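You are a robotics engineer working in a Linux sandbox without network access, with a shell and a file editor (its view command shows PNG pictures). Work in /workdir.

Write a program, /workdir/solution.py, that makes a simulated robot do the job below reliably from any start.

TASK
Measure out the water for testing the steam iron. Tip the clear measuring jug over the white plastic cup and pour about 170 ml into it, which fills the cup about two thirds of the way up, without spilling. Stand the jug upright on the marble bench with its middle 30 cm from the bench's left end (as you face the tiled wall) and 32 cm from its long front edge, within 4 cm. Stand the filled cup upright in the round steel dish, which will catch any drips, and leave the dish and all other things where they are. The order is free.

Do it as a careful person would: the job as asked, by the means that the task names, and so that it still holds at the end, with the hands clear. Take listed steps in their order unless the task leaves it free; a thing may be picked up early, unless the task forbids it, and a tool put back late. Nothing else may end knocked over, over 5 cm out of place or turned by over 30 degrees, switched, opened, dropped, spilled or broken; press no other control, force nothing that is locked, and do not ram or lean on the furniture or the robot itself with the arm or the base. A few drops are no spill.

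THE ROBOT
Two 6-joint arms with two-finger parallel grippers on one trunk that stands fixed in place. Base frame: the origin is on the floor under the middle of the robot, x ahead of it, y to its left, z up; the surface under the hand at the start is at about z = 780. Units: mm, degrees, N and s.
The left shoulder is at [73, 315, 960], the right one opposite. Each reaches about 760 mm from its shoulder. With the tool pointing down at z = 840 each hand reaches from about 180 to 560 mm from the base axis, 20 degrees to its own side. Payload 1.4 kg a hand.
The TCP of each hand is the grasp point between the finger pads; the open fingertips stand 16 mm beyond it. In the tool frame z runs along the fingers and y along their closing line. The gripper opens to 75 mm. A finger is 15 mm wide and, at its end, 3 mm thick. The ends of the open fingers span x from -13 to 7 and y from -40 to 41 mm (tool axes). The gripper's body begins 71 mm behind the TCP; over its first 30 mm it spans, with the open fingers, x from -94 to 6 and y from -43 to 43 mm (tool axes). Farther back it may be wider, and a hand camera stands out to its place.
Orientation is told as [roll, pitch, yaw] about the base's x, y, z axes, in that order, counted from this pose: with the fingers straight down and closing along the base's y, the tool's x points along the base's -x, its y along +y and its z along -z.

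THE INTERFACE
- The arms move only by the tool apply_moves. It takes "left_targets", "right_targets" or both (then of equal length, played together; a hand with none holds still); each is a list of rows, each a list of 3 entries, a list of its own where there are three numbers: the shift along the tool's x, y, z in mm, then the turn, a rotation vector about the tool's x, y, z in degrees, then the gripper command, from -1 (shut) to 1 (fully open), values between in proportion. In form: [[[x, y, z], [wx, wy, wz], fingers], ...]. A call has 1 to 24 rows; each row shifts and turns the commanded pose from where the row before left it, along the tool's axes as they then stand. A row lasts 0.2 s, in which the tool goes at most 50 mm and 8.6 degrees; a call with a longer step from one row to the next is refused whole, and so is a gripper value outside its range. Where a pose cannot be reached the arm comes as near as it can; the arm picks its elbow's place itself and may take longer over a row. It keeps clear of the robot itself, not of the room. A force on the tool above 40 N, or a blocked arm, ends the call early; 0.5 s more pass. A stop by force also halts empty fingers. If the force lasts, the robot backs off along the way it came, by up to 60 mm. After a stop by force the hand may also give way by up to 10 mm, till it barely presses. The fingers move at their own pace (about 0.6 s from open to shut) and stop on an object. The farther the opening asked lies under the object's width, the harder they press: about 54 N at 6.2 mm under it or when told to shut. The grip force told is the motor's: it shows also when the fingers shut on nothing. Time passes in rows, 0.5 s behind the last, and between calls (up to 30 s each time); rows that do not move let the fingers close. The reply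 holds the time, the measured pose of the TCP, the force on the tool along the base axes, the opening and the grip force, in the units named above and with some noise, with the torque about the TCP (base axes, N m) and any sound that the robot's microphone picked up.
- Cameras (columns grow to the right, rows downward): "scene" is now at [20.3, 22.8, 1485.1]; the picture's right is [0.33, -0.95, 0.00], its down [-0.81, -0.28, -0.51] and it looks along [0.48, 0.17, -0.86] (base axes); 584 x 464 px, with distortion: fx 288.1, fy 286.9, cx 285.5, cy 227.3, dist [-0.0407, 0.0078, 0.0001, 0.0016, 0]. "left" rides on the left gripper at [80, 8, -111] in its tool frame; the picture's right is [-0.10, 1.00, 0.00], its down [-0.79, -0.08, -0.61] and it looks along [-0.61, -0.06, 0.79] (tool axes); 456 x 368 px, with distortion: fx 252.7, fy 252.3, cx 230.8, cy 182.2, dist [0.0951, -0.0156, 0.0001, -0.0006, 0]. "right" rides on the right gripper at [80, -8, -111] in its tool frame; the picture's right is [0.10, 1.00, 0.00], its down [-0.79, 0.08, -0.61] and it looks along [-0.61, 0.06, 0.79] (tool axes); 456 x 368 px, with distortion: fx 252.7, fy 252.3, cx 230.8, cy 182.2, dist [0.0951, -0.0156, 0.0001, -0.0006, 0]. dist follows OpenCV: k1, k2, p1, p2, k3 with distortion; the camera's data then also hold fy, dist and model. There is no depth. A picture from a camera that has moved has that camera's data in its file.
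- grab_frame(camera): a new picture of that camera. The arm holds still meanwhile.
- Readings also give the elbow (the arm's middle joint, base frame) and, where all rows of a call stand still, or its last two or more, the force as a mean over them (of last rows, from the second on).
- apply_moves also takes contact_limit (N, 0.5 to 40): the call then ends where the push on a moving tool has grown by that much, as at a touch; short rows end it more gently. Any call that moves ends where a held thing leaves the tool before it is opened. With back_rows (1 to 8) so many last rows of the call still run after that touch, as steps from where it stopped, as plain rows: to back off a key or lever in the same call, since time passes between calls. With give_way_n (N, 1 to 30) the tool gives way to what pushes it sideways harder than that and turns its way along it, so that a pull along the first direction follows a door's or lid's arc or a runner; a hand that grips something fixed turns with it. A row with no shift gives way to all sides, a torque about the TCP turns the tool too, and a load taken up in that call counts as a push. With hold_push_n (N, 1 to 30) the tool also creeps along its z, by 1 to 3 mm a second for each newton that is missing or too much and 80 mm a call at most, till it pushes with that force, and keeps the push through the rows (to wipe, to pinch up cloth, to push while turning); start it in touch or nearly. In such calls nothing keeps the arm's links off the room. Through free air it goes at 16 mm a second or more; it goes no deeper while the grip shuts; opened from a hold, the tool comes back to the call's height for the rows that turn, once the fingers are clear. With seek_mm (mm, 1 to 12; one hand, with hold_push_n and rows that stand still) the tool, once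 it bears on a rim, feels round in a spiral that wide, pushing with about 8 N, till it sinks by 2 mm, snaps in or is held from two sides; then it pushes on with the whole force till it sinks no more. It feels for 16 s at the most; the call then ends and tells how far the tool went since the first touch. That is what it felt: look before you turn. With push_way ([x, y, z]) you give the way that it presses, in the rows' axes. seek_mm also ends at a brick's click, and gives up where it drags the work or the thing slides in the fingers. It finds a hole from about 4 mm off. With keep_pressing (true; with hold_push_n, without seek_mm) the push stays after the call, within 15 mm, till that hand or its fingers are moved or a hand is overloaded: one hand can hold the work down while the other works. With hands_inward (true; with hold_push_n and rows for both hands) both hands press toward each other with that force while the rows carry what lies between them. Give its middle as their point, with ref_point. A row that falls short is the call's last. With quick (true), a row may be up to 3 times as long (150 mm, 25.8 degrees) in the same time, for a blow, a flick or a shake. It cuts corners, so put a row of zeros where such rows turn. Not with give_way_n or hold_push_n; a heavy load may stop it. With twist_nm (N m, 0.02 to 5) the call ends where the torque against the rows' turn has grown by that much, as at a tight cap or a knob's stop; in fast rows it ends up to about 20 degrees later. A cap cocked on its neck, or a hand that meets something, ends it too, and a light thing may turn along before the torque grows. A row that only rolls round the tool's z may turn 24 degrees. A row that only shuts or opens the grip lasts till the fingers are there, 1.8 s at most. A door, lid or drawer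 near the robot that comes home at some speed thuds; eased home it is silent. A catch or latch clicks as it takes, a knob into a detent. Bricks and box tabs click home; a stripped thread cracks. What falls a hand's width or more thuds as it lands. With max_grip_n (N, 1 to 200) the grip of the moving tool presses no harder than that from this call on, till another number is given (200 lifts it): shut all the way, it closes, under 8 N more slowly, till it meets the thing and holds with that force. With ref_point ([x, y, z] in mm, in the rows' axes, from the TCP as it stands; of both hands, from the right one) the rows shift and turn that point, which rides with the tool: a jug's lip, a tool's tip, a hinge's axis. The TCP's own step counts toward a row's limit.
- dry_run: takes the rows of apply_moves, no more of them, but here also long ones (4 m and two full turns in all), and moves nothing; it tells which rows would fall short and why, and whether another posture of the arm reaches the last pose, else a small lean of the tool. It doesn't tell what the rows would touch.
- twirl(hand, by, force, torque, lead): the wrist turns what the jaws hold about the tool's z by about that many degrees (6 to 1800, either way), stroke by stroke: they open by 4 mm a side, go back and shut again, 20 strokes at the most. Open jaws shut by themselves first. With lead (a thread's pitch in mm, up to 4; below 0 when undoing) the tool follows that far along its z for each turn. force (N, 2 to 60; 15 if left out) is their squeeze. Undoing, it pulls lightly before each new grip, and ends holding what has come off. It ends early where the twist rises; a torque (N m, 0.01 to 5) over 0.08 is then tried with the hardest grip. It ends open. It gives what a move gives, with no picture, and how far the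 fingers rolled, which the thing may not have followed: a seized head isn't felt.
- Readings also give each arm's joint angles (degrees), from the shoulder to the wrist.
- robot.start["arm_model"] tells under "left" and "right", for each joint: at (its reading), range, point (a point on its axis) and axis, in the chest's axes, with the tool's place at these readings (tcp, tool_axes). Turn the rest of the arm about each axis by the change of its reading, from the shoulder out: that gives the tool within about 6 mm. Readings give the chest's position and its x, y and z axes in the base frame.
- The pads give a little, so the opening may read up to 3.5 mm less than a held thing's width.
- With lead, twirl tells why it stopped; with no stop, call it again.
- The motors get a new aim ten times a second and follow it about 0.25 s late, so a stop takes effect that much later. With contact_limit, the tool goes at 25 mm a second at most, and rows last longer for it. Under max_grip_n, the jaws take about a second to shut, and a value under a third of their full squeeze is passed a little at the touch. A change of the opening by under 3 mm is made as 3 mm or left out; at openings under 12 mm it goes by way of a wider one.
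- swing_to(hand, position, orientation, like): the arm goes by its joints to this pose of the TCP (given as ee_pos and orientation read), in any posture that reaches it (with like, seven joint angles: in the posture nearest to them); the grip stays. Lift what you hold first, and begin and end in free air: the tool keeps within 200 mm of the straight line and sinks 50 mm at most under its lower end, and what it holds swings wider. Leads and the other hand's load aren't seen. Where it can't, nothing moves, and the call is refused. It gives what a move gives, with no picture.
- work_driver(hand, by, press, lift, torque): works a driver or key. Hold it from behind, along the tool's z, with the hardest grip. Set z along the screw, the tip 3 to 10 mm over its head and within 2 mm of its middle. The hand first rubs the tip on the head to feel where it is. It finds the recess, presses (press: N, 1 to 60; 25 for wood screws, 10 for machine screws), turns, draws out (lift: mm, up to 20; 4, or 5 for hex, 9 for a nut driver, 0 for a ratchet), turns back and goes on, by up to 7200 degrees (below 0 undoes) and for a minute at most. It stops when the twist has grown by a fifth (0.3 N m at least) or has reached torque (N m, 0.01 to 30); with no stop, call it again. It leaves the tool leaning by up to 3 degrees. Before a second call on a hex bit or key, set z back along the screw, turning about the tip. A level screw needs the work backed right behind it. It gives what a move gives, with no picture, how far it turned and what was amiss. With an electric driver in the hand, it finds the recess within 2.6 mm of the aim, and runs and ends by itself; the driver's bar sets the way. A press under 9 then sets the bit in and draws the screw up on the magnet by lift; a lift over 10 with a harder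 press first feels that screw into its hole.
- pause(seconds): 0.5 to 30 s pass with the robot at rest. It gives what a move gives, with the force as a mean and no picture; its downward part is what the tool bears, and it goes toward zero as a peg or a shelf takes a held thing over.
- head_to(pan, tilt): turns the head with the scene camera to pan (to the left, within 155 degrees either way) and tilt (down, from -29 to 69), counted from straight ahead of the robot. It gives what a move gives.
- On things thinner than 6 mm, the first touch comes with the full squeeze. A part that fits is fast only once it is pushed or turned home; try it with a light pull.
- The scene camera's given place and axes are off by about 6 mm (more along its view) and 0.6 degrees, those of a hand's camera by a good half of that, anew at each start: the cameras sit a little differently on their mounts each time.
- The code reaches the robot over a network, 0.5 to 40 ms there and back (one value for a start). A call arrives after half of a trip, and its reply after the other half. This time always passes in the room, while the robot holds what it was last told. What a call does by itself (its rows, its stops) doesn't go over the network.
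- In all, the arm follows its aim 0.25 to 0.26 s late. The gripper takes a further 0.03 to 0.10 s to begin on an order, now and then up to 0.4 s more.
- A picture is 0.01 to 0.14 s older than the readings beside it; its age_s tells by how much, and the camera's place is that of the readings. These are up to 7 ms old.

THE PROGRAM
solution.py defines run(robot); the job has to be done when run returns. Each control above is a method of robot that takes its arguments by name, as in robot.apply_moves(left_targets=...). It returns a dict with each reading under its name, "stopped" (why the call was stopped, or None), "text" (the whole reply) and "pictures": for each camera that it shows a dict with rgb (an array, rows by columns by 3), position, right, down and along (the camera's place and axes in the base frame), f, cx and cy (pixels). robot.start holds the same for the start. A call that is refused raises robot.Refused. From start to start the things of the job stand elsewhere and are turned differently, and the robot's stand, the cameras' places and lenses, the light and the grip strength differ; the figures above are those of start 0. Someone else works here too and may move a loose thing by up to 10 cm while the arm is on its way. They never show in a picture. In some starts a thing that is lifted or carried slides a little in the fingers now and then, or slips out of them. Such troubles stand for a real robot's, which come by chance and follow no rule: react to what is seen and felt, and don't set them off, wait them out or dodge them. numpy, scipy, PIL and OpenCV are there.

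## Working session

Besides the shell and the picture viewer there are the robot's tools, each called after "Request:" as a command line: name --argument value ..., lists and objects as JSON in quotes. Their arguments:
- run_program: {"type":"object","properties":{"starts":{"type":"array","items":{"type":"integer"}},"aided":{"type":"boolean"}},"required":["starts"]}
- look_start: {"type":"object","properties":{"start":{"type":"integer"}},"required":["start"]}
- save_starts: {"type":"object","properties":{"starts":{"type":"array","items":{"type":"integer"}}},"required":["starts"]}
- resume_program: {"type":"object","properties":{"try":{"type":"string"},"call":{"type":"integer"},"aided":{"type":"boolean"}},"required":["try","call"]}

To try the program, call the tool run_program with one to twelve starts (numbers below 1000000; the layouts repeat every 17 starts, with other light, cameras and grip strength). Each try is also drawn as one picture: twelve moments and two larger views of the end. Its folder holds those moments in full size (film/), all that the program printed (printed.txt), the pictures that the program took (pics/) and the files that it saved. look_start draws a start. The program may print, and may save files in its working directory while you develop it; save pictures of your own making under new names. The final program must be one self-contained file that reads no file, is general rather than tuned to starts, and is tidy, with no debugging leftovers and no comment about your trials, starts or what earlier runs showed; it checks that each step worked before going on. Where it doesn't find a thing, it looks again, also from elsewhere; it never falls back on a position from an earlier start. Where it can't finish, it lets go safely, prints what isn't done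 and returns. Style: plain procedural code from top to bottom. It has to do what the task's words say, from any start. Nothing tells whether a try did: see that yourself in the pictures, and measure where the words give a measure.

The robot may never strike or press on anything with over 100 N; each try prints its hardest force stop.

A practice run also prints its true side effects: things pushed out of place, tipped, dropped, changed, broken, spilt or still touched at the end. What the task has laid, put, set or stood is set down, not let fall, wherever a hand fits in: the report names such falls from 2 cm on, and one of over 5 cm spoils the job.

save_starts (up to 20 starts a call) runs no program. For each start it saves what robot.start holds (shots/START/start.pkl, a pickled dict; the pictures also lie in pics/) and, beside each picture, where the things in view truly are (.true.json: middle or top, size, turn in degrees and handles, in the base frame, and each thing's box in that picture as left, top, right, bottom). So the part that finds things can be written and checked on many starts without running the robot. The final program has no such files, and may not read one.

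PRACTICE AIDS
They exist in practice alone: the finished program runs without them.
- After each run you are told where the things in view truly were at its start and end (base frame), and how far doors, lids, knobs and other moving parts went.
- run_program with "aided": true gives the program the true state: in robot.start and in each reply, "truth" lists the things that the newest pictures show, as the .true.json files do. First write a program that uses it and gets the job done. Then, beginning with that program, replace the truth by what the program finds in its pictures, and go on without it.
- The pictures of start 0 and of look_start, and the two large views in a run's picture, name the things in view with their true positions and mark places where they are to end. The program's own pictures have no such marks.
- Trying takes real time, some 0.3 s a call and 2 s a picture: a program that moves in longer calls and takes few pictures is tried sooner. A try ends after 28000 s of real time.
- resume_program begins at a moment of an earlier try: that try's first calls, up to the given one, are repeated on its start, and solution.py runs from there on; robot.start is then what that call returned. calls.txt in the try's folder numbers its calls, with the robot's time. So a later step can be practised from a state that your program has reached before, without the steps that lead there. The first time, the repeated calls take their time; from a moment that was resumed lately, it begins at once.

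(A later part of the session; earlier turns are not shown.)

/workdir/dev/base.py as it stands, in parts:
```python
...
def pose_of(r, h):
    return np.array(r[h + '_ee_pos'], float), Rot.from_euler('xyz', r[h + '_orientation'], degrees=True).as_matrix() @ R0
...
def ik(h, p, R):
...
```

Request:
run_program --starts '[1,8,11,18,25,28]' --aided true

```text
start 1: the program ran to its end; ended at 91 s after 26 calls; force stops 0; side effects: none; picture: runs/031_start1/film.png
truly, at the start (base frame, mm): measuring jug middle [568.0, 210.0, 852.0], turned -138.0 degrees; plastic cup middle [414.0, 42.0, 830.0], turned 167.0 degrees; marble bench top top [810.0, 110.0, 780.0], turned -90.0 degrees; screw dish top [514.0, -225.0, 794.0], turned -90.0 degrees; steel parts dish middle [514.0, -225.0, 801.0], turned -90.0 degrees
truly, at the end (base frame, mm): measuring jug middle [568.0, 210.0, 852.0], turned -138.0 degrees; plastic cup middle [414.0, 42.0, 830.0], turned 167.0 degrees; marble bench top top [810.0, 110.0, 780.0], turned -90.0 degrees; screw dish top [514.0, -225.0, 794.0], turned -90.0 degrees
truly, parts that move: bit case lid turns from 0 (shut) to 165 (open) degrees: -0 at the start, -0 to -0 on the way, -0 at the end
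l mid [-0.1   0.15  0.15 -0.48  0.11  0.17] band [0.32 0.38 0.12 0.56 0.1  0.18]
l mid [-0.04  0.16 -0.52  0.29  0.19 -0.05] band [ 0.26  0.63 -0.37  0.51  0.13  0.21]
r mid [ 0.03  0.31 -0.19 -0.35 -0.06  0.01] band [0.06 0.19 0.5  0.28 0.28 0.25]
r mid [ 0.07  0.24 -0.45 -0.29 -0.01  0.29] band [0.16 0.57 0.22 0.23 0.32 0.4 ]

start 8: the program ran to its end; ended at 91 s after 26 calls; force stops 0; side effects: none; picture: runs/031_start8/film.png
truly, at the start (base frame, mm): measuring jug middle [527.0, 253.0, 852.0], turned 99.0 degrees; plastic cup middle [451.0, -69.0, 830.0], turned -98.0 degrees; marble bench top top [810.0, 10.0, 780.0], turned -90.0 degrees; screw dish top [444.0, -238.0, 794.0], turned -10.0 degrees; steel parts dish middle [444.0, -238.0, 801.0], turned -10.0 degrees
truly, at the end (base frame, mm): measuring jug middle [527.0, 253.0, 852.0], turned 99.0 degrees; plastic cup middle [451.0, -69.0, 830.0], turned -98.0 degrees; marble bench top top [810.0, 10.0, 780.0], turned -90.0 degrees; screw dish top [444.0, -238.0, 794.0], turned -10.0 degrees
l mid [ 0.1   0.19 -0.15 -0.46  0.   -0.03] band [0.21 0.22 0.27 0.2  0.24 0.33]
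l mid [ 0.06  0.23 -0.3  -0.41  0.1  -0.01] band [0.25 0.51 0.21 0.13 0.22 0.4 ]
r mid [-0.05  0.19 -0.08 -0.07  0.05 -0.09] band [0.21 0.07 0.39 0.3  0.1  0.3 ]
r mid [-0.05  0.14 -0.46  0.02  0.06 -0.11] band [0.17 0.41 0.36 0.47 0.35 0.19]

start 11: the program ran to its end; ended at 91 s after 26 calls; force stops 0; side effects: none; picture: runs/031_start11/film.png
truly, at the start (base frame, mm): measuring jug middle [422.0, 161.0, 852.0], turned -162.0 degrees; plastic cup middle [415.0, -47.0, 830.0], turned 115.0 degrees; marble bench top top [760.0, 60.0, 780.0], turned -90.0 degrees; screw dish top [509.0, -297.0, 794.0], turned -166.0 degrees; steel parts dish middle [509.0, -297.0, 801.0], turned -166.0 degrees
truly, at the end (base frame, mm): measuring jug middle [422.0, 161.0, 852.0], turned -162.0 degrees; plastic cup middle [415.0, -47.0, 830.0], turned 115.0 degrees; marble bench top top [760.0, 60.0, 780.0], turned -90.0 degrees; screw dish top [509.0, -297.0, 794.0], turned -166.0 degrees
truly, parts that move: bit case lid turns from 0 (shut) to 165 (open) degrees: -0 at the start, -0 to -0 on the way, -0 at the end; large fibre router front antenna turns from 4 (shut) to 95 (open) degrees: 4.4 at the start, 4.4 to 4.4 on the way, 4.4 at the end
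l mid [ 0.33  0.08  0.   -0.2  -0.16 -0.07] band [0.17 0.16 0.32 0.3  0.14 0.19]
l mid [-0.04  0.04 -0.57  0.23 -0.04  0.01] band [0.11 0.37 0.19 0.35 0.4  0.31]
r mid [ 0.09  0.21  0.14 -0.51 -0.02  0.13] band [ 0.05 -0.02  0.47  0.17  0.37  0.34]
r mid [-0.07  0.1  -0.08 -0.62  0.15  0.23] band [ 0.48  0.41 -0.03  0.21  0.1   0.21]

start 18: the program ran to its end; ended at 91 s after 26 calls; force stops 0; side effects: none; picture: runs/031_start18/film.png
truly, at the start (base frame, mm): measuring jug middle [568.0, 210.0, 852.0], turned -138.0 degrees; plastic cup middle [414.0, 42.0, 830.0], turned 167.0 degrees; marble bench top top [810.0, 110.0, 780.0], turned -90.0 degrees; screw dish top [514.0, -225.0, 794.0], turned -90.0 degrees; steel parts dish middle [514.0, -225.0, 801.0], turned -90.0 degrees
truly, at the end (base frame, mm): measuring jug middle [568.0, 210.0, 852.0], turned -138.0 degrees; plastic cup middle [414.0, 42.0, 830.0], turned 167.0 degrees; marble bench top top [810.0, 110.0, 780.0], turned -90.0 degrees; screw dish top [514.0, -225.0, 794.0], turned -90.0 degrees
truly, parts that move: bit case lid turns from 0 (shut) to 165 (open) degrees: -0 at the start, -0 to -0 on the way, -0 at the end
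l mid [-0.09  0.23 -0.05 -0.15  0.05 -0.15] band [0.03 0.36 0.39 0.08 0.33 0.4 ]
l mid [-0.06  0.28 -0.49 -0.4   0.18  0.13] band [ 0.3   0.74 -0.12  0.34  0.17  0.15]
r mid [ 0.04  0.32 -0.07 -0.57 -0.09  0.13] band [0.23 0.17 0.47 0.37 0.12 0.19]
r mid [-0.06  0.14 -0.21 -0.09  0.1   0.04] band [0.16 0.53 0.01 0.41 0.41 0.44]

start 25: the program ran to its end; ended at 91 s after 26 calls; force stops 0; side effects: none; picture: runs/031_start25/film.png
truly, at the start (base frame, mm): measuring jug middle [527.0, 253.0, 852.0], turned 99.0 degrees; plastic cup middle [451.0, -69.0, 830.0], turned -98.0 degrees; marble bench top top [810.0, 10.0, 780.0], turned -90.0 degrees; screw dish top [444.0, -238.0, 794.0], turned -10.0 degrees; steel parts dish middle [444.0, -238.0, 801.0], turned -10.0 degrees
truly, at the end (base frame, mm): measuring jug middle [527.0, 253.0, 852.0], turned 99.0 degrees; plastic cup middle [451.0, -69.0, 830.0], turned -98.0 degrees; marble bench top top [810.0, 10.0, 780.0], turned -90.0 degrees; screw dish top [444.0, -238.0, 794.0], turned -10.0 degrees
l mid [-0.28  0.28 -0.11 -0.34  0.29 -0.1 ] band [0.15 0.1  0.39 0.39 0.22 0.13]
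l mid [ 0.02  0.19 -0.63  0.05  0.14  0.11] band [0.2  0.44 0.09 0.53 0.47 0.23]
r mid [ 0.15  0.38 -0.1  -0.21 -0.1  -0.06] band [0.05 0.18 0.49 0.29 0.24 0.31]
r mid [-0.04  0.32 -0.77 -0.17  0.11  0.39] band [0.29 0.43 0.31 0.28 0.14 0.4 ]

start 28: the program ran to its end; ended at 91 s after 26 calls; force stops 0; side effects: none; picture: runs/031_start28/film.png
truly, at the start (base frame, mm): measuring jug middle [422.0, 161.0, 852.0], turned -162.0 degrees; plastic cup middle [415.0, -47.0, 830.0], turned 115.0 degrees; marble bench top top [760.0, 60.0, 780.0], turned -90.0 degrees; screw dish top [509.0, -297.0, 794.0], turned -166.0 degrees; steel parts dish middle [509.0, -297.0, 801.0], turned -166.0 degrees
truly, at the end (base frame, mm): measuring jug middle [422.0, 161.0, 852.0], turned -162.0 degrees; plastic cup middle [415.0, -47.0, 830.0], turned 115.0 degrees; marble bench top top [760.0, 60.0, 780.0], turned -90.0 degrees; screw dish top [509.0, -297.0, 794.0], turned -166.0 degrees
truly, parts that move: bit case lid turns from 0 (shut) to 165 (open) degrees: -0 at the start, -0 to -0 on the way, -0 at the end; large fibre router front antenna turns from 4 (shut) to 95 (open) degrees: 4.4 at the start, 4.4 to 4.4 on the way, 4.4 at the end
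l mid [-0.06  0.22 -0.28 -0.28  0.23 -0.08] band [0.14 0.15 0.43 0.21 0.26 0.32]
l mid [-0.01  0.33 -0.56  0.41  0.05  0.1 ] band [0.16 0.56 0.2  0.42 0.38 0.42]
r mid [-0.1   0.2   0.11 -0.48  0.17  0.21] band [ 0.25 -0.01  0.45  0.23  0.08  0.35]
r mid [-0.04  0.09 -0.17 -0.1   0.09 -0.02] band [0.29 0.39 0.25 0.51 0.26 0.4 ]
```

```bash
cd /workdir; cat > dev/core.py <<'EOF'
import numpy as np
import cv2
from scipy.spatial.transform import Rotation

UP = np.array([0.0, 0.0, 1.0])
DOWNWARD = np.diag([-1.0, 1.0, -1.0])
HANDS = ('left', 'right')

# The arms: link lengths (mm), joint limits (degrees), stiffness (N m / rad) and friction (degrees).
ARM_BASE = {'left': np.array([60.0, 300.0, 960.0]), 'right': np.array([60.0, -300.0, 960.0])}
SHOULDER, UPPER_ARM, FOREARM, WRIST, HAND, HAND_OFFSET, ELBOW_ZERO = 20.0, 264.0, 252.2, 74.0, 166.3, 43.8, 13.8
JOINT_LOW = np.array([-148.0, -88.0, 2.0, -88.0, -88.0, -118.0])
JOINT_HIGH = np.array([148.0, 118.0, 175.0, 88.0, 88.0, 118.0])
STIFFNESS = np.array([80.0, 80.0, 80.0, 11.5, 11.0, 11.0])
FRICTION = np.array([0.2, 0.4, 0.3, 0.3, 0.25, 0.3])
LOAD_FRICTION = 0.2
CAMERA_IN_TOOL = {'left': np.array([80.0, 8.0, -111.0]), 'right': np.array([80.0, -8.0, -111.0])}


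class Trouble(Exception):
    """A step did not work and the job cannot go on."""


# ---------------------------------------------------------------- geometry

def turn(axis, degrees):
    axis = np.asarray(axis, float)
    return Rotation.from_rotvec(axis / np.linalg.norm(axis) * np.radians(degrees)).as_matrix()


def way(degrees):
    """The level unit vector with this heading."""
    return np.array([np.cos(np.radians(degrees)), np.sin(np.radians(degrees)), 0.0])


def heading(vector):
    return float(np.degrees(np.arctan2(vector[1], vector[0])))


def wrap(degrees):
    return (degrees + 180.0) % 360.0 - 180.0


def flat(vector):
    return float(np.hypot(vector[0], vector[1]))


def tool_axes(toward, lean):
    """The tool leaning from straight down toward a heading, its camera underneath."""
    return turn(UP, toward) @ turn([0, 1, 0], -lean) @ DOWNWARD


def ease(t):
    t = np.clip(t, 0.0, 1.0)
    return t * t * (3.0 - 2.0 * t)


# ---------------------------------------------------------------- arm model

def joints_for(hand, point, axes):
    """The joint angles for a tool pose, and the room left to the nearest limit (below 0: out of reach)."""
    along, side = axes[:, 2], axes[:, 0]
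    wrist = point - HAND * along - HAND_OFFSET * side - ARM_BASE[hand]
    swing = heading(wrist)
    out, across = way(swing), way(swing + 90.0)
    pitch = np.arctan2(-along[2], along @ out)
    r, z = flat(wrist) - SHOULDER - WRIST * np.cos(pitch), wrist[2] + WRIST * np.sin(pitch)
    span = np.hypot(r, z)
    d = np.clip(span, 30.0, UPPER_ARM + FOREARM - 1e-6)
    lift = np.arctan2(z, r) + np.arccos((UPPER_ARM ** 2 + d ** 2 - FOREARM ** 2) / (2 * UPPER_ARM * d))
    bend = np.pi - np.arccos((UPPER_ARM ** 2 + FOREARM ** 2 - d ** 2) / (2 * UPPER_ARM * FOREARM))
    unrolled = -(np.sin(pitch) * out + np.cos(pitch) * UP)
    roll = np.arctan2(np.cross(unrolled, side) @ along, unrolled @ side)
    q = np.array([swing, 90.0 - np.degrees(lift), np.degrees(bend) + ELBOW_ZERO, np.degrees(pitch + lift - bend) - ELBOW_ZERO,
                  np.degrees(np.arcsin(np.clip(along @ across, -1, 1))), np.degrees(roll)])
    return q, min(np.min(q - JOINT_LOW), np.min(JOINT_HIGH - q), (UPPER_ARM + FOREARM - span) / 2.0)


def arm_chain(hand, q):
    """The tool pose at these joint angles, and a point on each joint with its axis."""
    out, across = way(q[0]), way(q[0] + 90.0)
    lift = np.radians(90.0 - q[1])
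    fore = lift - np.radians(q[2] - ELBOW_ZERO)
    pitch, side_turn, roll = np.radians(q[3] + ELBOW_ZERO) - fore, np.radians(q[4]), np.radians(q[5])
    shoulder = ARM_BASE[hand] + SHOULDER * out
    elbow = shoulder + UPPER_ARM * (np.cos(lift) * out + np.sin(lift) * UP)
    cuff = elbow + FOREARM * (np.cos(fore) * out + np.sin(fore) * UP)
    forward, unrolled = np.cos(pitch) * out - np.sin(pitch) * UP, -(np.sin(pitch) * out + np.cos(pitch) * UP)
    wrist = cuff + WRIST * forward
    along = np.cos(side_turn) * forward + np.sin(side_turn) * across
    side = np.cos(roll) * unrolled + np.sin(roll) * np.cross(along, unrolled)
    points = np.array([ARM_BASE[hand], shoulder, elbow, cuff, wrist, wrist + HAND_OFFSET * unrolled])
    point = wrist + HAND * along + HAND_OFFSET * side
    return point, np.column_stack([side, np.cross(along, side), along]), points, np.array([UP, across, across, across, -unrolled, along])
EOF
python3 - <<'EOF'
import pickle, numpy as np
exec(open('/workdir/dev/base.py').read())
# check wrist offset convention against readings that have a rolled tool
import glob
err=[]
for f in glob.glob('/workdir/runs/*/log.pkl'):
    for e in pickle.load(open(f,'rb')):
        r=e['r']
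        for h in ('left','right'):
            p,R=pose_of(r,h); j=np.array(r[h+'_joint angles']); q=np.array([-j[0],j[1],j[3],j[4],j[5]-90,-j[6]])
            qq=ik(h,p,R)[0]
            err.append(np.r_[q,qq-q])
err=np.array(err); i=np.argsort(-np.abs(err[:,11]))
print(len(err)); print(err[np.argsort(-np.abs(err[:,5]))[::6][:12]])
print(np.abs(err[:,6:]).max(0))
EOF
```

```text
Traceback (most recent call last):
  File "<stdin>", line 8, in <module>
KeyError: 'r'
```

```bash
cd /workdir; python3 - <<'EOF'
import pickle, numpy as np
exec(open('/workdir/dev/base.py').read())
import glob
err=[]
for f in glob.glob('/workdir/runs/*/log.pkl'):
    for e in pickle.load(open(f,'rb')):
        if 'r' not in e: continue
        r=e['r']
        for h in ('left','right'):
            p,R=pose_of(r,h); j=np.array(r[h+'_joint angles']); q=np.array([-j[0],j[1],j[3],j[4],j[5]-90,-j[6]])
            qq=ik(h,p,R)[0]
            err.append(np.r_[q,qq-q])
err=np.array(err)
print(len(err)); print(err[np.argsort(-np.abs(err[:,5]))[::4][:12]])
print(np.abs(err[:,6:]).max(0))
s=pickle.load(open('/workdir/shots/0/start.pkl','rb'))
print(s['arm_model']['left'])
EOF
```

```text
356
[[ -71.1   14.9  123.5   67.9   46.8 -118.4   -0.    -0.     0.1   -0.1    0.1    0.1]
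 [ -56.7   12.4  121.    66.    52.3 -113.2   -0.     0.1    0.1   -0.     0.    -0. ]
 [ -52.    10.8  126.4   56.2   54.6 -106.    -0.1    0.1   -0.1    0.1   -0.    -0.2]
 [ -17.2   20.7   79.6   79.9    0.   -96.9   -0.    -0.    -0.    -0.1   -0.    -0. ]
 [ -38.6   15.6  131.1   36.8   68.   -94.9    0.     0.1   -0.     0.    -0.    -0.2]
 [ -38.3    8.8  126.8   47.    67.4  -93.    -0.1    0.1   -0.1    0.1   -0.    -0.1]
 [ -40.6    5.4  131.1   40.6   54.8  -88.    -0.1    0.1    0.     0.    -0.    -0.2]
 [  11.5   67.4   25.9   54.4  -87.7   69.9    0.     1.    -1.9    1.6   -0.     0.6]
 [   1.2   79.7   19.4   41.1  -81.3   63.4    0.    -0.9    1.9   -1.4    0.    -0.4]
 [   1.    81.3   22.2   24.9  -80.6   51.4    0.    -0.4    1.    -0.8    0.    -0.3]
 [ -30.8   61.6   17.9   67.7  -31.8   37.6   61.6   -0.6    1.3   -0.7   63.6  -75.1]
 [ -30.8   61.6   17.9   67.7  -31.8   37.6   61.6    0.2   -0.4    0.2   63.6  -75.1]]
[ 83.6   2.1   4.2   2.2 109.8  75.3]
{'at': [-49.43, 25.87, 0.0, 93.86, 59.72, 90.51, -49.26], 'range': [[-148.0, 173.0], [-88.0, 118.0], [0.0, 0.0], [2.0, 175.0], [-88.0, 88.0], [2.0, 178.0], [-118.0, 118.0]], 'point': [[60.0, 300.0, -40.9], [73.0, 315.2, 0.0], [73.0, 315.2, 0.0], [147.9, 402.7, 237.5], [305.7, 586.9, 168.1], [331.8, 617.4, 94.5], [306.1, 587.9, 58.8]], 'axis': [[0.0, 0.0, -1.0], [-0.7596, 0.6504, 0.0], [0.0, 0.0, 0.0], [-0.7596, 0.6504, 0.0], [-0.7596, 0.6504, 0.0], [0.6503, 0.7596, 0.0096], [0.0005, -0.013, 0.9999]], 'slides': [False, False, False, False, False, False, False], 'tcp': [262.0, 589.5, -72.1], 'tool_axes': [[-1.0, -0.003, 0.0005], [-0.003, 0.9999, 0.013], [-0.0005, 0.013, -0.9999]]}
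```

```bash
cd /workdir; python3 - <<'EOF'
s=open('dev/core.py').read()
s=s.replace("cuff, wrist, wrist + HAND_OFFSET * unrolled])","cuff, wrist, wrist])")
s+='''

def sag(hand, q, weight, centre):
    """How far each joint yields to a weight whose centre is given in the tool's axes."""
    point, axes, points, joint_axes = arm_chain(hand, q)
    torque = np.sum(joint_axes * np.cross(point + axes @ centre - points, -weight * UP), axis=1) / 1000.0
    return np.degrees(torque / STIFFNESS)


# ---------------------------------------------------------------- moving

def read_pose(reading, hand):
    axes = Rotation.from_euler('xyz', reading[hand + '_orientation'], degrees=True).as_matrix() @ DOWNWARD
    return np.array(reading[hand + '_ee_pos'], float), axes


def new_arm(robot, hand):
    """What is kept about an arm: its last reading, the pose meant, the pose commanded and what it bears."""
    pose = read_pose(robot.start, hand)
    return {'robot': robot, 'hand': hand, 'reading': robot.start, 'pose': pose, 'aim': pose, 'opening': 75.0,
            'trim': np.zeros(6), 'weight': 0.0, 'centre': np.zeros(3)}


def measured(arm):
    return read_pose(arm['reading'], arm['hand'])


def send(arm, aims, **options):
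    """Play commanded poses, one a row. Gives the reason if the robot stopped early."""
    rows, reached = [], []
    point, axes = arm['aim']
    fingers = float(np.clip(arm['opening'] / 37.5 - 1.0, -1.0, 1.0))
    for next_point, next_axes in aims:
        shift, spin = next_point - point, Rotation.from_matrix(axes.T @ next_axes).as_rotvec()
        parts = int(max(np.linalg.norm(shift) / 48.0, np.degrees(np.linalg.norm(spin)) / 8.3)) + 1
        for _ in range(parts):
            rows.append([(axes.T @ shift / parts).tolist(), np.degrees(spin / parts).tolist(), fingers])
            point, axes = point + shift / parts, axes @ Rotation.from_rotvec(spin / parts).as_matrix()
            reached.append((point, axes))
    for first in range(0, len(rows), 24):
        arm['reading'] = arm['robot'].apply_moves(**{arm['hand'] + '_targets': rows[first:first + 24]}, **options)
        arm['aim'] = reached[min(first + 24, len(rows)) - 1]
        if arm['reading']['stopped']:
            return arm['reading']['stopped']
    return None


def follow(arm, poses, weights=None, learn=True, **options):
    """Lead the tool through poses, one a row, allowing for sag and friction. Gives the reason of an early stop."""
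    hand = arm['hand']
    weights = np.full(len(poses), arm['weight']) if weights is None else weights
    last = joints_for(hand, *measured(arm))[0]
    drag, aims = np.zeros(6), []
    for pose, weight in zip(poses, weights):
        q = joints_for(hand, *pose)[0]
        moving = np.abs(q - last) > 0.12
        drag[moving], last[moving] = np.sign(q - last)[moving], q[moving]
        yields = sag(hand, q, weight, arm['centre'])
        rest = q - yields + arm['trim']
        aims.append(arm_chain(hand, rest + drag * (FRICTION + LOAD_FRICTION * np.abs(yields)))[:2])
    aims += [aims[-1], arm_chain(hand, rest)[:2]]
    arm['pose'], arm['weight'] = poses[-1], weights[-1]
    stopped = send(arm, aims, **options)
    if stopped:
        arm['pose'] = measured(arm)
        q = joints_for(hand, *arm['pose'])[0]
        arm['aim'] = arm_chain(hand, q - sag(hand, q, arm['weight'], arm['centre']))[:2]
    elif learn:
        arm['trim'] = np.clip(arm['trim'] + 0.7 * np.abs(drag) * (q - joints_for(hand, *measured(arm))[0]), -3.0, 3.0)
    return stopped


def line(start, end, speed=25.0, spin=5.0):
    """Poses on a straight line, eased at both ends; speed and spin are a row's mean step."""
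    rotvec = Rotation.from_matrix(start[1].T @ end[1]).as_rotvec()
    count = int(max(np.linalg.norm(end[0] - start[0]) / speed, np.degrees(np.linalg.norm(rotvec)) / spin)) + 1
    return [(start[0] + t * (end[0] - start[0]), start[1] @ Rotation.from_rotvec(t * rotvec).as_matrix())
            for t in ease(np.arange(1, count + 1) / count)]


def arc(hand, start, end):
    """Poses on the way that the joints take when they all turn evenly."""
    first, last = joints_for(hand, *start)[0], joints_for(hand, *end)[0]
    count = int(np.abs(last - first).max() / 4.5) + 1
    return [arm_chain(hand, first + t * (last - first))[:2] for t in ease(np.arange(1, count + 1) / count)]


def settle(arm, within=2.0, tries=3):
    """Correct the pose until the readings agree with it."""
    for _ in range(tries):
        if np.linalg.norm(measured(arm)[0] - arm['pose'][0]) < within:
            return None
        stopped = follow(arm, [arm['pose']])
        if stopped:
            return stopped
    return None


def set_fingers(arm, opening, **options):
    arm['opening'] = opening
    send(arm, [arm['aim']] * 5, **options)
    return arm['reading'][arm['hand'] + '_width']
'''
open('dev/core.py','w').write(s)
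EOF
cat > dev/plan0.py <<'EOF'
exec(open('/workdir/dev/core.py').read())
np.set_printoptions(precision=1, suppress=True, linewidth=200)
LAY=[(513,380,-144,418,80,484,-141),(568,210,-138,414,42,514,-225),(471,197,102,566,-99,762,-167),(465,337,-130,479,64,439,-106),(542,297,-71,526,62,412,-232),(535,290,-82,482,39,393,-173),(473,254,49,383,-127,412,-332),(514,200,-80,469,2,442,-240),(527,253,99,451,-69,444,-238),(574,79,118,578,-133,744,-231),(453,272,-94,415,98,364,-211),(422,161,-162,415,-47,509,-297),(512,399,133,427,83,434,-165),(127,587,131,277,202,456,149),(532,253,37,430,71,406,-160),(428,267,118,473,-24,430,-216),(600,232,-157,582,80,465,-233)]
LIP=np.array([73.5,0,145]); GP=np.array([-92.,0,72])
def toolfor(L,a,b,s,th=70):
    Rj=turn(UP,a)@turn([0,1,0],b)
    return L+Rj@(GP-LIP), Rj@tool_axes(-90*s,th)
if __name__=='__main__':
  for i,l in enumerate(LAY):
    J=np.array([l[0],l[1],0.]);C=np.array([l[3],l[4],880.])
    H=J+80*way(l[2]); az=heading(H-ARM_BASE['left']); s=1 if wrap(l[2]+180-az)>0 else -1
    cen=tool_axes(-90*s,70).T@(np.array([5,0,42])-GP)
    azc=heading(C-ARM_BASE['left'])
    out=[]
    for rel in range(-90,1,15):
        a=azc+rel+90*s
        m=[];sg=[]
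        for b,z in ((0,70),(30,45),(50,25),(70,25)):
            q,mm=joints_for('left',*toolfor(C-15*way(a)+UP*z,a,b,s)); y=sag('left',q,7,cen)
            m.append(min(mm,joints_for('left',*arm_chain('left',q-y)[:2])[1])); sg.append(y[3])
        out.append('%d:m%3.0f s%.1f/%.1f'%(rel,min(m),sg[0],sg[2]))
    print('%2d'%i,'%2d'%s,'r%.0f'%flat(C-ARM_BASE['left']),' | '.join(out))
EOF
python3 dev/plan0.py
```

```text
 0  1 r420 -90:m-64 s-1.7/-5.6 | -75:m-51 s1.7/-4.0 | -60:m-19 s6.7/-0.1 | -45:m  7 s8.3/4.3 | -30:m 13 s7.8/6.4 | -15:m 24 s6.3/7.4 | 0:m 32 s4.7/7.6
 1  1 r438 -90:m-68 s-1.5/-5.5 | -75:m-53 s2.0/-3.8 | -60:m-16 s6.8/0.1 | -45:m 11 s8.3/4.4 | -30:m 17 s7.8/6.3 | -15:m 28 s6.4/7.4 | 0:m 36 s4.8/7.6
 2 -1 r644 -90:m-168 s-5.3/1.2 | -75:m-133 s-3.0/3.5 | -60:m-94 s-0.7/4.9 | -45:m-60 s1.1/6.0 | -30:m-27 s2.8/6.8 | -15:m  3 s4.4/7.4 | 0:m 32 s5.9/7.6
 3  1 r481 -90:m-87 s-1.0/-5.3 | -75:m-61 s2.7/-3.6 | -60:m-11 s6.9/0.7 | -45:m 12 s8.3/4.5 | -30:m 26 s8.0/6.3 | -15:m 33 s6.7/7.3 | 0:m 39 s5.1/7.6
 4  1 r523 -90:m-86 s-0.6/-5.1 | -75:m-79 s3.2/-3.3 | -60:m -5 s7.0/1.1 | -45:m 13 s8.3/4.5 | -30:m 31 s8.0/6.3 | -15:m 37 s6.9/7.3 | 0:m 41 s5.4/7.6
 5  1 r496 -90:m-87 s-0.9/-5.2 | -75:m-66 s2.9/-3.5 | -60:m -9 s6.9/0.8 | -45:m 13 s8.3/4.5 | -30:m 29 s8.0/6.3 | -15:m 34 s6.8/7.3 | 0:m 39 s5.2/7.6
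 6 -1 r535 -90:m-116 s-5.5/0.7 | -75:m-84 s-3.4/3.2 | -60:m-46 s-1.2/4.6 | -45:m-11 s0.7/5.7 | -30:m 21 s2.3/6.7 | -15:m 43 s3.9/7.3 | 0:m 42 s5.5/7.6
 7  1 r506 -90:m-87 s-0.8/-5.2 | -75:m-70 s3.0/-3.4 | -60:m -7 s7.0/0.9 | -45:m 13 s8.3/4.5 | -30:m 30 s8.0/6.3 | -15:m 35 s6.8/7.3 | 0:m 40 s5.3/7.6
 8 -1 r538 -90:m-117 s-5.5/0.8 | -75:m-85 s-3.4/3.2 | -60:m-46 s-1.2/4.6 | -45:m-11 s0.7/5.7 | -30:m 20 s2.3/6.7 | -15:m 43 s3.9/7.3 | 0:m 42 s5.5/7.6
 9 -1 r675 -90:m-183 s-5.2/1.3 | -75:m-147 s-2.9/3.6 | -60:m-108 s-0.6/4.9 | -45:m-74 s1.2/6.0 | -30:m-42 s2.9/6.9 | -15:m-10 s4.5/7.4 | 0:m 18 s6.0/7.6
10  1 r408 -90:m-62 s-1.8/-5.6 | -75:m-50 s1.5/-4.1 | -60:m-20 s6.6/-0.3 | -45:m  5 s8.3/4.3 | -30:m 10 s7.7/6.4 | -15:m 22 s6.2/7.4 | 0:m 30 s4.6/7.6
11  1 r496 -90:m-87 s-0.8/-5.2 | -75:m-66 s2.9/-3.5 | -60:m -9 s6.9/0.8 | -45:m 13 s8.3/4.5 | -30:m 29 s8.0/6.3 | -15:m 34 s6.8/7.3 | 0:m 39 s5.2/7.6
12 -1 r426 -90:m-65 s-5.8/0.1 | -75:m-37 s-4.0/2.7 | -60:m -0 s-1.8/4.2 | -45:m 20 s0.0/5.4 | -30:m 30 s1.6/6.4 | -15:m 37 s3.2/7.2 | 0:m 34 s4.7/7.6
13 -1 r238 -90:m-53 s-6.5/-2.0 | -75:m-21 s-5.5/0.5 | -60:m 11 s-4.1/2.6 | -45:m 13 s-2.5/3.9 | -30:m 15 s-1.0/5.0 | -15:m 10 s0.3/5.9 | 0:m  7 s1.4/6.8
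14 -1 r435 -90:m-69 s-5.8/0.1 | -75:m-41 s-3.9/2.8 | -60:m -4 s-1.8/4.3 | -45:m 21 s0.1/5.4 | -30:m 30 s1.7/6.4 | -15:m 38 s3.2/7.2 | 0:m 36 s4.8/7.6
15 -1 r525 -90:m-111 s-5.5/0.7 | -75:m-79 s-3.5/3.2 | -60:m-41 s-1.2/4.6 | -45:m -6 s0.6/5.7 | -30:m 25 s2.3/6.6 | -15:m 42 s3.8/7.3 | 0:m 41 s5.4/7.6
16  1 r566 -90:m-85 s-0.3/-5.0 | -75:m-76 s3.6/-3.1 | -60:m -3 s7.1/1.4 | -45:m 14 s8.3/4.6 | -30:m 35 s8.1/6.3 | -15:m 41 s7.1/7.3 | 0:m 45 s5.6/7.6
```

```bash
cd /workdir; cat > dev/dbg.py <<'EOF'

import pickle
np.set_printoptions(precision=1, suppress=True, linewidth=200)
LOG, TRUTH = [], {}
def snap(arms, camera, tag=''):
    g = arms['left']['robot'].grab_frame(camera=camera)
    LOG.append(dict(pic=g['pictures'][camera], cam=camera, tag=tag, truth=g.get('truth'),
                    arms={h: dict(r={k: v for k, v in a['reading'].items() if k.startswith(h) or k == 'clock'}, pose=a['pose'], aim=a['aim'], weight=a['weight']) for h, a in arms.items()}))
    for t in g.get('truth') or []: TRUTH[t['name']] = t
    return g['pictures'][camera]
def save_log():
    pickle.dump(LOG, open('log.pkl', 'wb'))
def rep(arm, tag):
    h = arm['hand']; p, R = measured(arm); r = arm['reading']
    print('%5.1f' % r['clock'], h[0], tag, p, 'e', p - arm['pose'][0], np.degrees(Rotation.from_matrix(R @ arm['pose'][1].T).as_rotvec()), 'lag', joints_for(h, *arm['aim'])[0] - joints_for(h, p, R)[0], 'w', r[h + '_width'], (r['stopped'] or '')[:50])
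EOF
cat > dev/a1.py <<'EOF'
LIP = np.array([73.5, 0, 145]); GP = np.array([-92., 0, 72]); LEAN = 70
def park(arm, swing):
    p, R = arm['pose']
    follow(arm, line((p, R), (np.array([p[0], p[1], 985.]), R), 30))
    goal = ARM_BASE[arm['hand']] + 230 * way(swing) + 50 * UP, tool_axes(swing, 25)
    follow(arm, arc(arm['hand'], arm['pose'], goal))
def view_pose(hand, target, bearing, elevation, distance, offset=12):
    cam = target + distance * (np.sin(np.radians(elevation)) * UP - np.cos(np.radians(elevation)) * way(bearing))
    R = tool_axes(bearing, 90 - elevation - 37.6 + offset)
    return cam - R @ CAMERA_IN_TOOL[hand], R
def jug_tool(L, a, b, s):
    Rj = turn(UP, a) @ turn([0, 1, 0], b)
    return L + Rj @ (GP - LIP), Rj @ tool_axes(-90 * s, LEAN)
def run(robot):
    try: job(robot)
    finally: save_log()
def job(robot):
    arms = {h: new_arm(robot, h) for h in HANDS}; L, Rr = arms['left'], arms['right']
    for t in robot.start['truth']: TRUTH[t['name']] = t
    pan = robot.start['head pan, tilt'][0]
    park(L, 80 if pan < 40 else 20); park(Rr, -75)
    snap(arms, 'scene', 'survey')
    J = TRUTH['measuring jug']; H = np.array(J['handles'][0]); head = J['yaw'] + 180
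    C = np.array(TRUTH['plastic cup']['centre']); C[2] = 880
    s = 1 if wrap(head - heading(H - ARM_BASE['left'])) > 0 else -1
    t = head - 90 * s
    axis = H + 93 * way(head); axis[2] = 780
    G = axis - 92 * way(head) + 72 * UP; R = tool_axes(t, LEAN)
    az = heading(axis - ARM_BASE['left'])
    follow(L, arc('left', L['pose'], view_pose('left', axis + 90 * UP, az, 45, 270)))
    snap(arms, 'left', 'jug over')
    v = view_pose('left', G + 35 * way(head), t, 40, 260)
    follow(L, arc('left', L['pose'], v)); snap(arms, 'left', 'handle over')
    L['opening'] = 38
    follow(L, line(L['pose'], (G - 80 * way(t) + 25 * UP, R))); settle(L); snap(arms, 'left', 'pre80')
    follow(L, line(L['pose'], (G - 40 * way(t), R), 10)); settle(L); snap(arms, 'left', 'pre40')
    follow(L, line(L['pose'], (G, R), 6)); settle(L); snap(arms, 'left', 'pre0')
    w = set_fingers(L, 0); rep(L, 'grip'); snap(arms, 'left', 'gripped'); snap(arms, 'scene', 'gripped')
    if not 8 < w < 13: return
    L['centre'] = tool_axes(-90 * s, LEAN).T @ (np.array([5, 0, 42]) - GP)
    best = None
    azc = heading(C - ARM_BASE['left'])
    for rel in range(-60, 16, 5):
        a = azc + rel + 90 * s; m = []; y = []
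        for b, z in ((20, 55), (50, 25), (70, 25)):
            q, mm = joints_for('left', *jug_tool(C - 15 * way(a) + UP * z, a, b, s)); sg = sag('left', q, 7, L['centre'])
            m.append(min(mm, joints_for('left', *arm_chain('left', q - sg)[:2])[1])); y.append(sg[3])
        score = min(min(m), 14) - y[1]
        if best is None or score > best[0]: best = (score, a, rel)
    a = best[1]; print('pour', best)
    bear = heading(C - ARM_BASE['right'])
    follow(Rr, arc('right', Rr['pose'], view_pose('right', C, bear, 45, 300))); snap(arms, 'right', 'cup empty')
    def lip_at(b):
        return C - np.interp(b, [0, 40], [55, 15]) * way(a) + UP * np.interp(b, [0, 20, 45], [90, 65, 28])
    n = 7
    poses = [(G + 40 * UP * ease((i + 1) / n - .3) , R) for i in range(n)]
    poses[-1] = (G + 40 * UP, R)
    a0 = head; da = wrap(a - a0); L0 = axis + 40 * UP + turn(UP, head) @ LIP
    c0 = axis + 40 * UP; c1 = lip_at(0) - turn(UP, a) @ LIP
    for u in ease(np.arange(1, 16) / 15):
        aa = a0 + u * da
        poses.append(jug_tool(c0 + u * (c1 - c0) + turn(UP, aa) @ LIP, aa, 0, s))
    follow(L, poses, np.r_[7 * ease(np.arange(1, 6) / 5), np.full(len(poses) - 5, 7.)]); rep(L, 'carried')
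    def shots(tag):
        snap(arms, 'scene', tag); snap(arms, 'right', tag)
        J = TRUTH['measuring jug']; print('    ', tag, J['centre'], J['yaw'], J['tilt'], J['handles'])
    settle(L); rep(L, 'settled'); shots('tilt 0'); snap(arms, 'left', 'tilt 0')
    b = 0
    for b1 in (20, 35, 40, 42, 44, 46, 48, 50, 52, 54):
        k = int((b1 - b) / 2) + 2
        if follow(L, [jug_tool(lip_at(bb), a, bb, s) for bb in b + (b1 - b) * ease(np.arange(1, k + 1) / k)]): rep(L, 'STOP'); return
        b = b1
        if b in (20, 35): settle(L)
        if b in (35, 44, 54): rep(L, 'tilt')
        shots('tilt %d' % b)
    snap(arms, 'left', 'poured')
    follow(L, [jug_tool(lip_at(bb), a, bb, s) for bb in b - b * ease(np.arange(1, 15) / 14)], np.full(14, 5.5)); rep(L, 'back'); shots('back')
EOF
cat dev/core.py dev/dbg.py dev/a1.py > solution.py
```

```text
(no output)
```

Request:
run_program --starts '[8,5]' --aided true

```text
start 8: the program ran to its end; ended at 59 s after 39 calls; force stops 0; side effects: water jug is still touched; picture: runs/032_start8/film.png
truly, at the start (base frame, mm): measuring jug middle [527.0, 253.0, 852.0], turned 99.0 degrees; plastic cup middle [451.0, -69.0, 830.0], turned -98.0 degrees; marble bench top top [810.0, 10.0, 780.0], turned -90.0 degrees; screw dish top [444.0, -238.0, 794.0], turned -10.0 degrees; steel parts dish middle [444.0, -238.0, 801.0], turned -10.0 degrees
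truly, at the end (base frame, mm): measuring jug middle [567.0, -23.0, 874.0], turned 6.0 degrees; plastic cup middle [442.0, -75.0, 830.0], turned -96.0 degrees; screw dish top [444.0, -238.0, 794.0], turned -10.0 degrees; steel parts dish middle [444.0, -238.0, 801.0], turned -10.0 degrees; large fibre router front antenna middle [1014.0, -129.0, 838.0], turned to 4.4 degrees (shut 4.0, open 95.0)
truly, parts that move: large fibre router front antenna turns from 4 (shut) to 95 (open) degrees: 4.4 at the start, 4.4 to 4.4 on the way, 4.4 at the end
 32.7 l grip [516.2 331.4 852.6] e [ 1.  -0.6  0.6] [-0.2 -0.1 -0.3] lag [-0.1  0.2 -0.2  0.4 -0.3  0. ] w 9.7 
pour (np.float64(7.610852933777162), -168.34190099278402, -35)
 46.3 l carried [650.6 -19.9 888.6] e [-16.4   4.5  -8.4] [ 0.5 -0.7  0. ] lag [ 0.1 -1.8 -4.4  0.5 -4.9 -4.1] w 9.8 
 50.0 l settled [644.2 -16.9 871.6] e [-22.8   7.5 -25.4] [0.7 2.7 0.1] lag [ 0.  -1.3 -5.5  1.1 -4.8 -3.7] w 9.8 
     tilt 0 [561.0, -23.0, 877.0] 10.0 3 [[640.0, -9.0, 881.0]]
     tilt 20 [586.0, -30.0, 901.0] 9.0 19 [[659.0, -19.0, 934.0]]
 58.9 l STOP [638.6 -20.4 920.9] e [0. 0. 0.] [0. 0. 0.] lag [ 0.  -2.9 -1.8 -4.4 -2.  -1.3] w 9.8 stopped in row 11 (left hand): the arm was blocked

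start 5: the program ran to its end; ended at 69 s after 64 calls; force stops 0; side effects: water jug is still touched; picture: runs/032_start5/film.png
truly, at the start (base frame, mm): measuring jug middle [535.0, 290.0, 852.0], turned -82.0 degrees; plastic cup middle [482.0, 39.0, 830.0], turned 11.0 degrees; marble bench top top [710.0, 110.0, 780.0], turned -90.0 degrees; screw dish top [393.0, -173.0, 794.0], turned -89.0 degrees; steel parts dish middle [393.0, -173.0, 801.0], turned -89.0 degrees
truly, at the end (base frame, mm): measuring jug middle [359.0, -4.0, 904.0], turned -159.0 degrees; plastic cup middle [483.0, 39.0, 830.0], turned 12.0 degrees; marble bench top top [710.0, 110.0, 780.0], turned -90.0 degrees; screw dish top [393.0, -173.0, 794.0], turned -89.0 degrees; steel parts dish middle [393.0, -173.0, 801.0], turned -89.0 degrees
truly, parts that move: large fibre router front antenna turns from 4 (shut) to 95 (open) degrees: 4.4 at the start, 4.4 to 4.4 on the way, 4.4 at the end
 31.0 l grip [548.4 213.3 855.3] e [2.5 2.3 3.3] [ 1.  -0.4 -0.1] lag [ 0.4  0.6 -0.1  0.7  0.8 -1.4] w 9.7 
pour (np.float64(8.811703765383587), 18.26389640491952, -40)
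 43.2 l carried [276.8 -22.6 886.3] e [  4.2   7.5 -10.7] [2.5 1.7 1.8] lag [  0.1  -2.1  -2.  -10.6   0.5   3.1] w 9.7 
 45.5 l settled [272.7 -30.1 897.3] e [0.1 0.  0.3] [-0.2  0.3  0.3] lag [ 0.1 -1.9 -2.3 -9.7  0.5  3.6] w 9.7 
     tilt 0 [347.0, 2.0, 885.0] -159.0 5 [[273.0, -27.0, 899.0]]
     tilt 20 [346.0, 1.0, 895.0] -158.0 25 [[281.0, -25.0, 935.0]]
 52.0 l tilt [296.1 -23.5 958.2] e [ 1.6 -0.6  0.3] [ 0.1 -0.1  0.3] lag [ 0.2 -1.9 -2.  -8.2 -1.5  1.5] w 9.7 
     tilt 35 [355.0, 2.0, 903.0] -157.0 40 [[302.0, -21.0, 960.0]]
     tilt 40 [357.0, 5.0, 904.0] -156.0 45 [[309.0, -17.0, 965.0]]
     tilt 42 [357.0, 3.0, 907.0] -157.0 47 [[312.0, -18.0, 970.0]]
 57.2 l tilt [305.6 -18.5 971.3] e [-0.9  0.4 -0.6] [-0.1 -0.3 -0.7] lag [ 0.2 -1.9 -2.2 -7.3 -1.3  0.4] w 9.7 
     tilt 44 [357.0, 3.0, 908.0] -157.0 49 [[313.0, -16.0, 972.0]]
     tilt 46 [355.0, 4.0, 909.0] -156.0 51 [[314.0, -15.0, 976.0]]
     tilt 48 [357.0, 4.0, 913.0] -155.0 53 [[318.0, -15.0, 981.0]]
     tilt 50 [356.0, 3.0, 916.0] -155.0 55 [[320.0, -14.0, 986.0]]
     tilt 52 [356.0, 5.0, 919.0] -154.0 58 [[323.0, -13.0, 990.0]]
 65.3 l tilt [316.4 -13.9 995.6] e [-2.9  0.8 -3.4] [ 0.7  2.  -0. ] lag [ 0.3 -2.  -2.7 -9.2 -1.   0.7] w 9.6 
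     tilt 54 [355.0, 5.0, 922.0] -152.0 60 [[325.0, -12.0, 995.0]]
 69.1 l back [283.7 -36.  912.4] e [11.1 -5.9 15.4] [-2.1 -3.5  0.7] lag [ 0.1 -1.5 -1.5 -7.2  0.2  2.2] w 9.6 
     back [359.0, -4.0, 904.0] -159.0 3 [[284.0, -33.0, 914.0]]
```

```bash
cd /workdir; cat > dev/mont.py <<'EOF'
import sys, pickle, glob, numpy as np, cv2
# usage: mont.py RUN|- CAM "tagprefix,.." cols scale [crop y0:y1,x0:x1 | @name:half]
run = sys.argv[1]
f = sorted(glob.glob('/workdir/runs/*/log.pkl'))[-1] if run == '-' else glob.glob('/workdir/runs/%s*/log.pkl' % run)[0]
log = pickle.load(open(f, 'rb'))
cam, tags, cols, sc = sys.argv[2], sys.argv[3].split(','), int(sys.argv[4]), float(sys.argv[5])
ims = []
for i, e in enumerate(log):
    if cam != '*' and e['cam'] not in cam: continue
    if not any(e['tag'].startswith(t) or t == str(i) for t in tags): continue
    im = e['pic']['rgb'][..., ::-1]
    if len(sys.argv) > 6:
        c = sys.argv[6]
        if c[0] == '@':
            name, half = c[1:].split(':'); half = int(half)
            b = [t['box'] for t in e['truth'] if name in t['name']]
            b = b[0] if b else [200, 200, 200, 200]
            im = cv2.getRectSubPix(np.ascontiguousarray(im), (2 * half, 2 * half), ((b[0] + b[2]) // 2 + .5, (b[1] + b[3]) // 2 + .5))
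        else:
            (y0, y1), (x0, x1) = [map(int, p.split(':')) for p in c.split(',')]
            im = im[y0:y1, x0:x1]
    if e['cam'] != 'scene': im = im[::-1, ::-1]
    im = cv2.resize(im, None, fx=sc, fy=sc, interpolation=cv2.INTER_CUBIC)
    cv2.putText(im, '%d %s' % (i, e['tag']), (3, 14), 0, .5, (0, 255, 255), 1)
    ims.append(im)
H = max(i.shape[0] for i in ims); W = max(i.shape[1] for i in ims)
ims = [np.pad(i, ((0, H - i.shape[0]), (0, W - i.shape[1]), (0, 0))) for i in ims]
while len(ims) % cols: ims.append(ims[0] * 0)
cv2.imwrite('/tmp/m.png', np.vstack([np.hstack(ims[i:i + cols]) for i in range(0, len(ims), cols)]))
print(f, len(log), len(ims))
EOF
python3 dev/mont.py 032_start5 right "cup,tilt,back" 4 1
```

```text
/workdir/runs/032_start5/log.pkl 35 16
```

View /tmp/m.png

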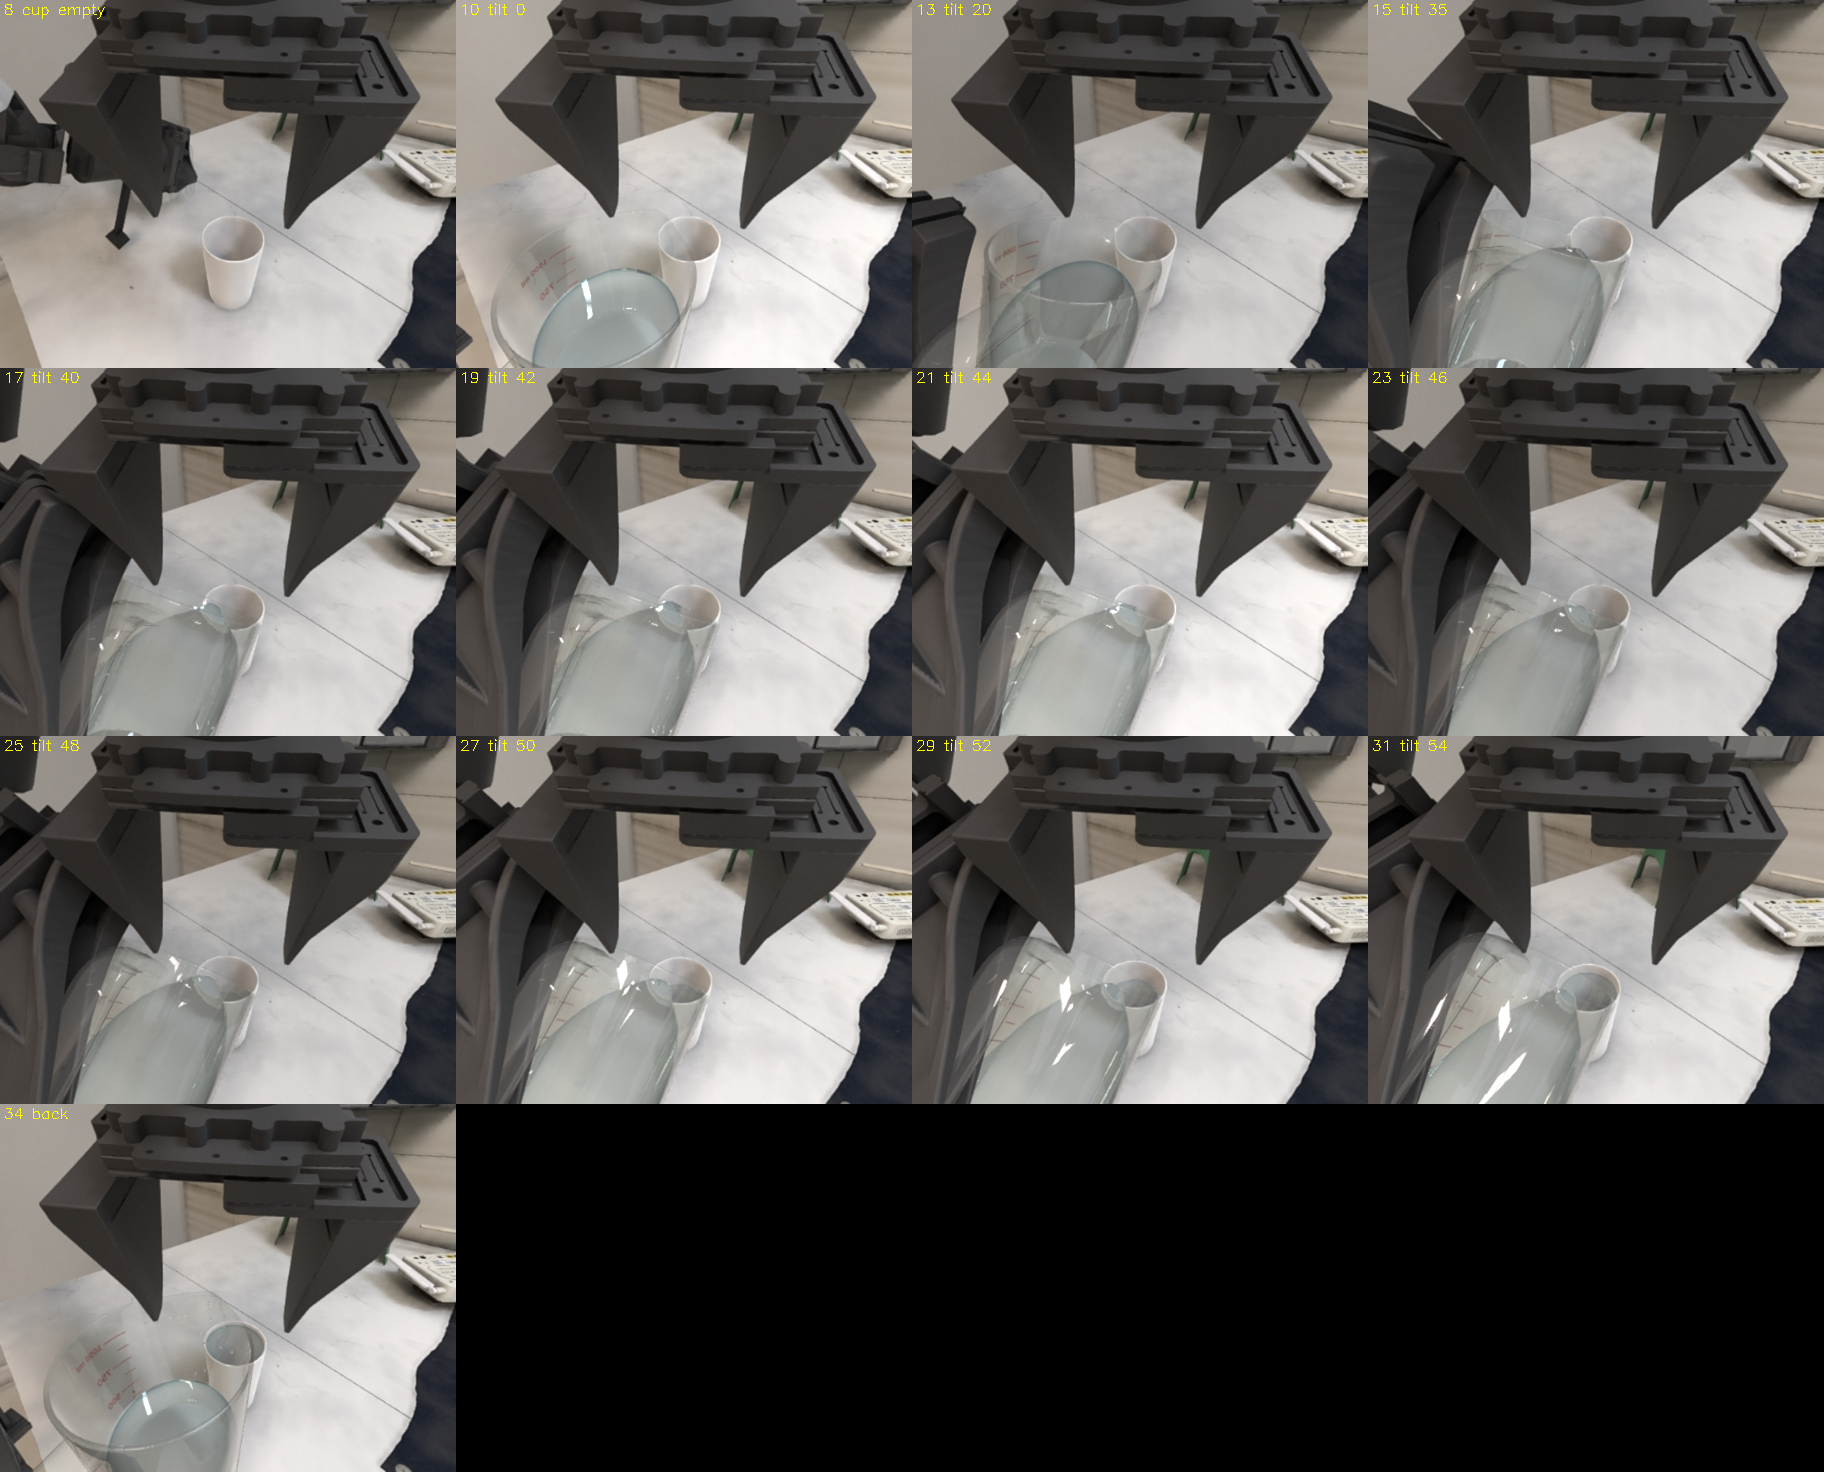

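```bash
cd /workdir; python3 dev/mont.py 032_start5 right "cup,tilt 3,tilt 4,tilt 5,back" 4 4 @cup:52; cp /tmp/m.png /tmp/m1.png; python3 dev/mont.py 032_start5 scene "tilt,back" 4 2.5 @cup:90
```

```text
Traceback (most recent call last):
  File "/workdir/dev/mont.py", line 16, in <module>
    b = [t['box'] for t in e['truth'] if name in t['name']]
         ~^^^^^^^
KeyError: 'box'
Traceback (most recent call last):
  File "/workdir/dev/mont.py", line 16, in <module>
    b = [t['box'] for t in e['truth'] if name in t['name']]
         ~^^^^^^^
KeyError: 'box'
```

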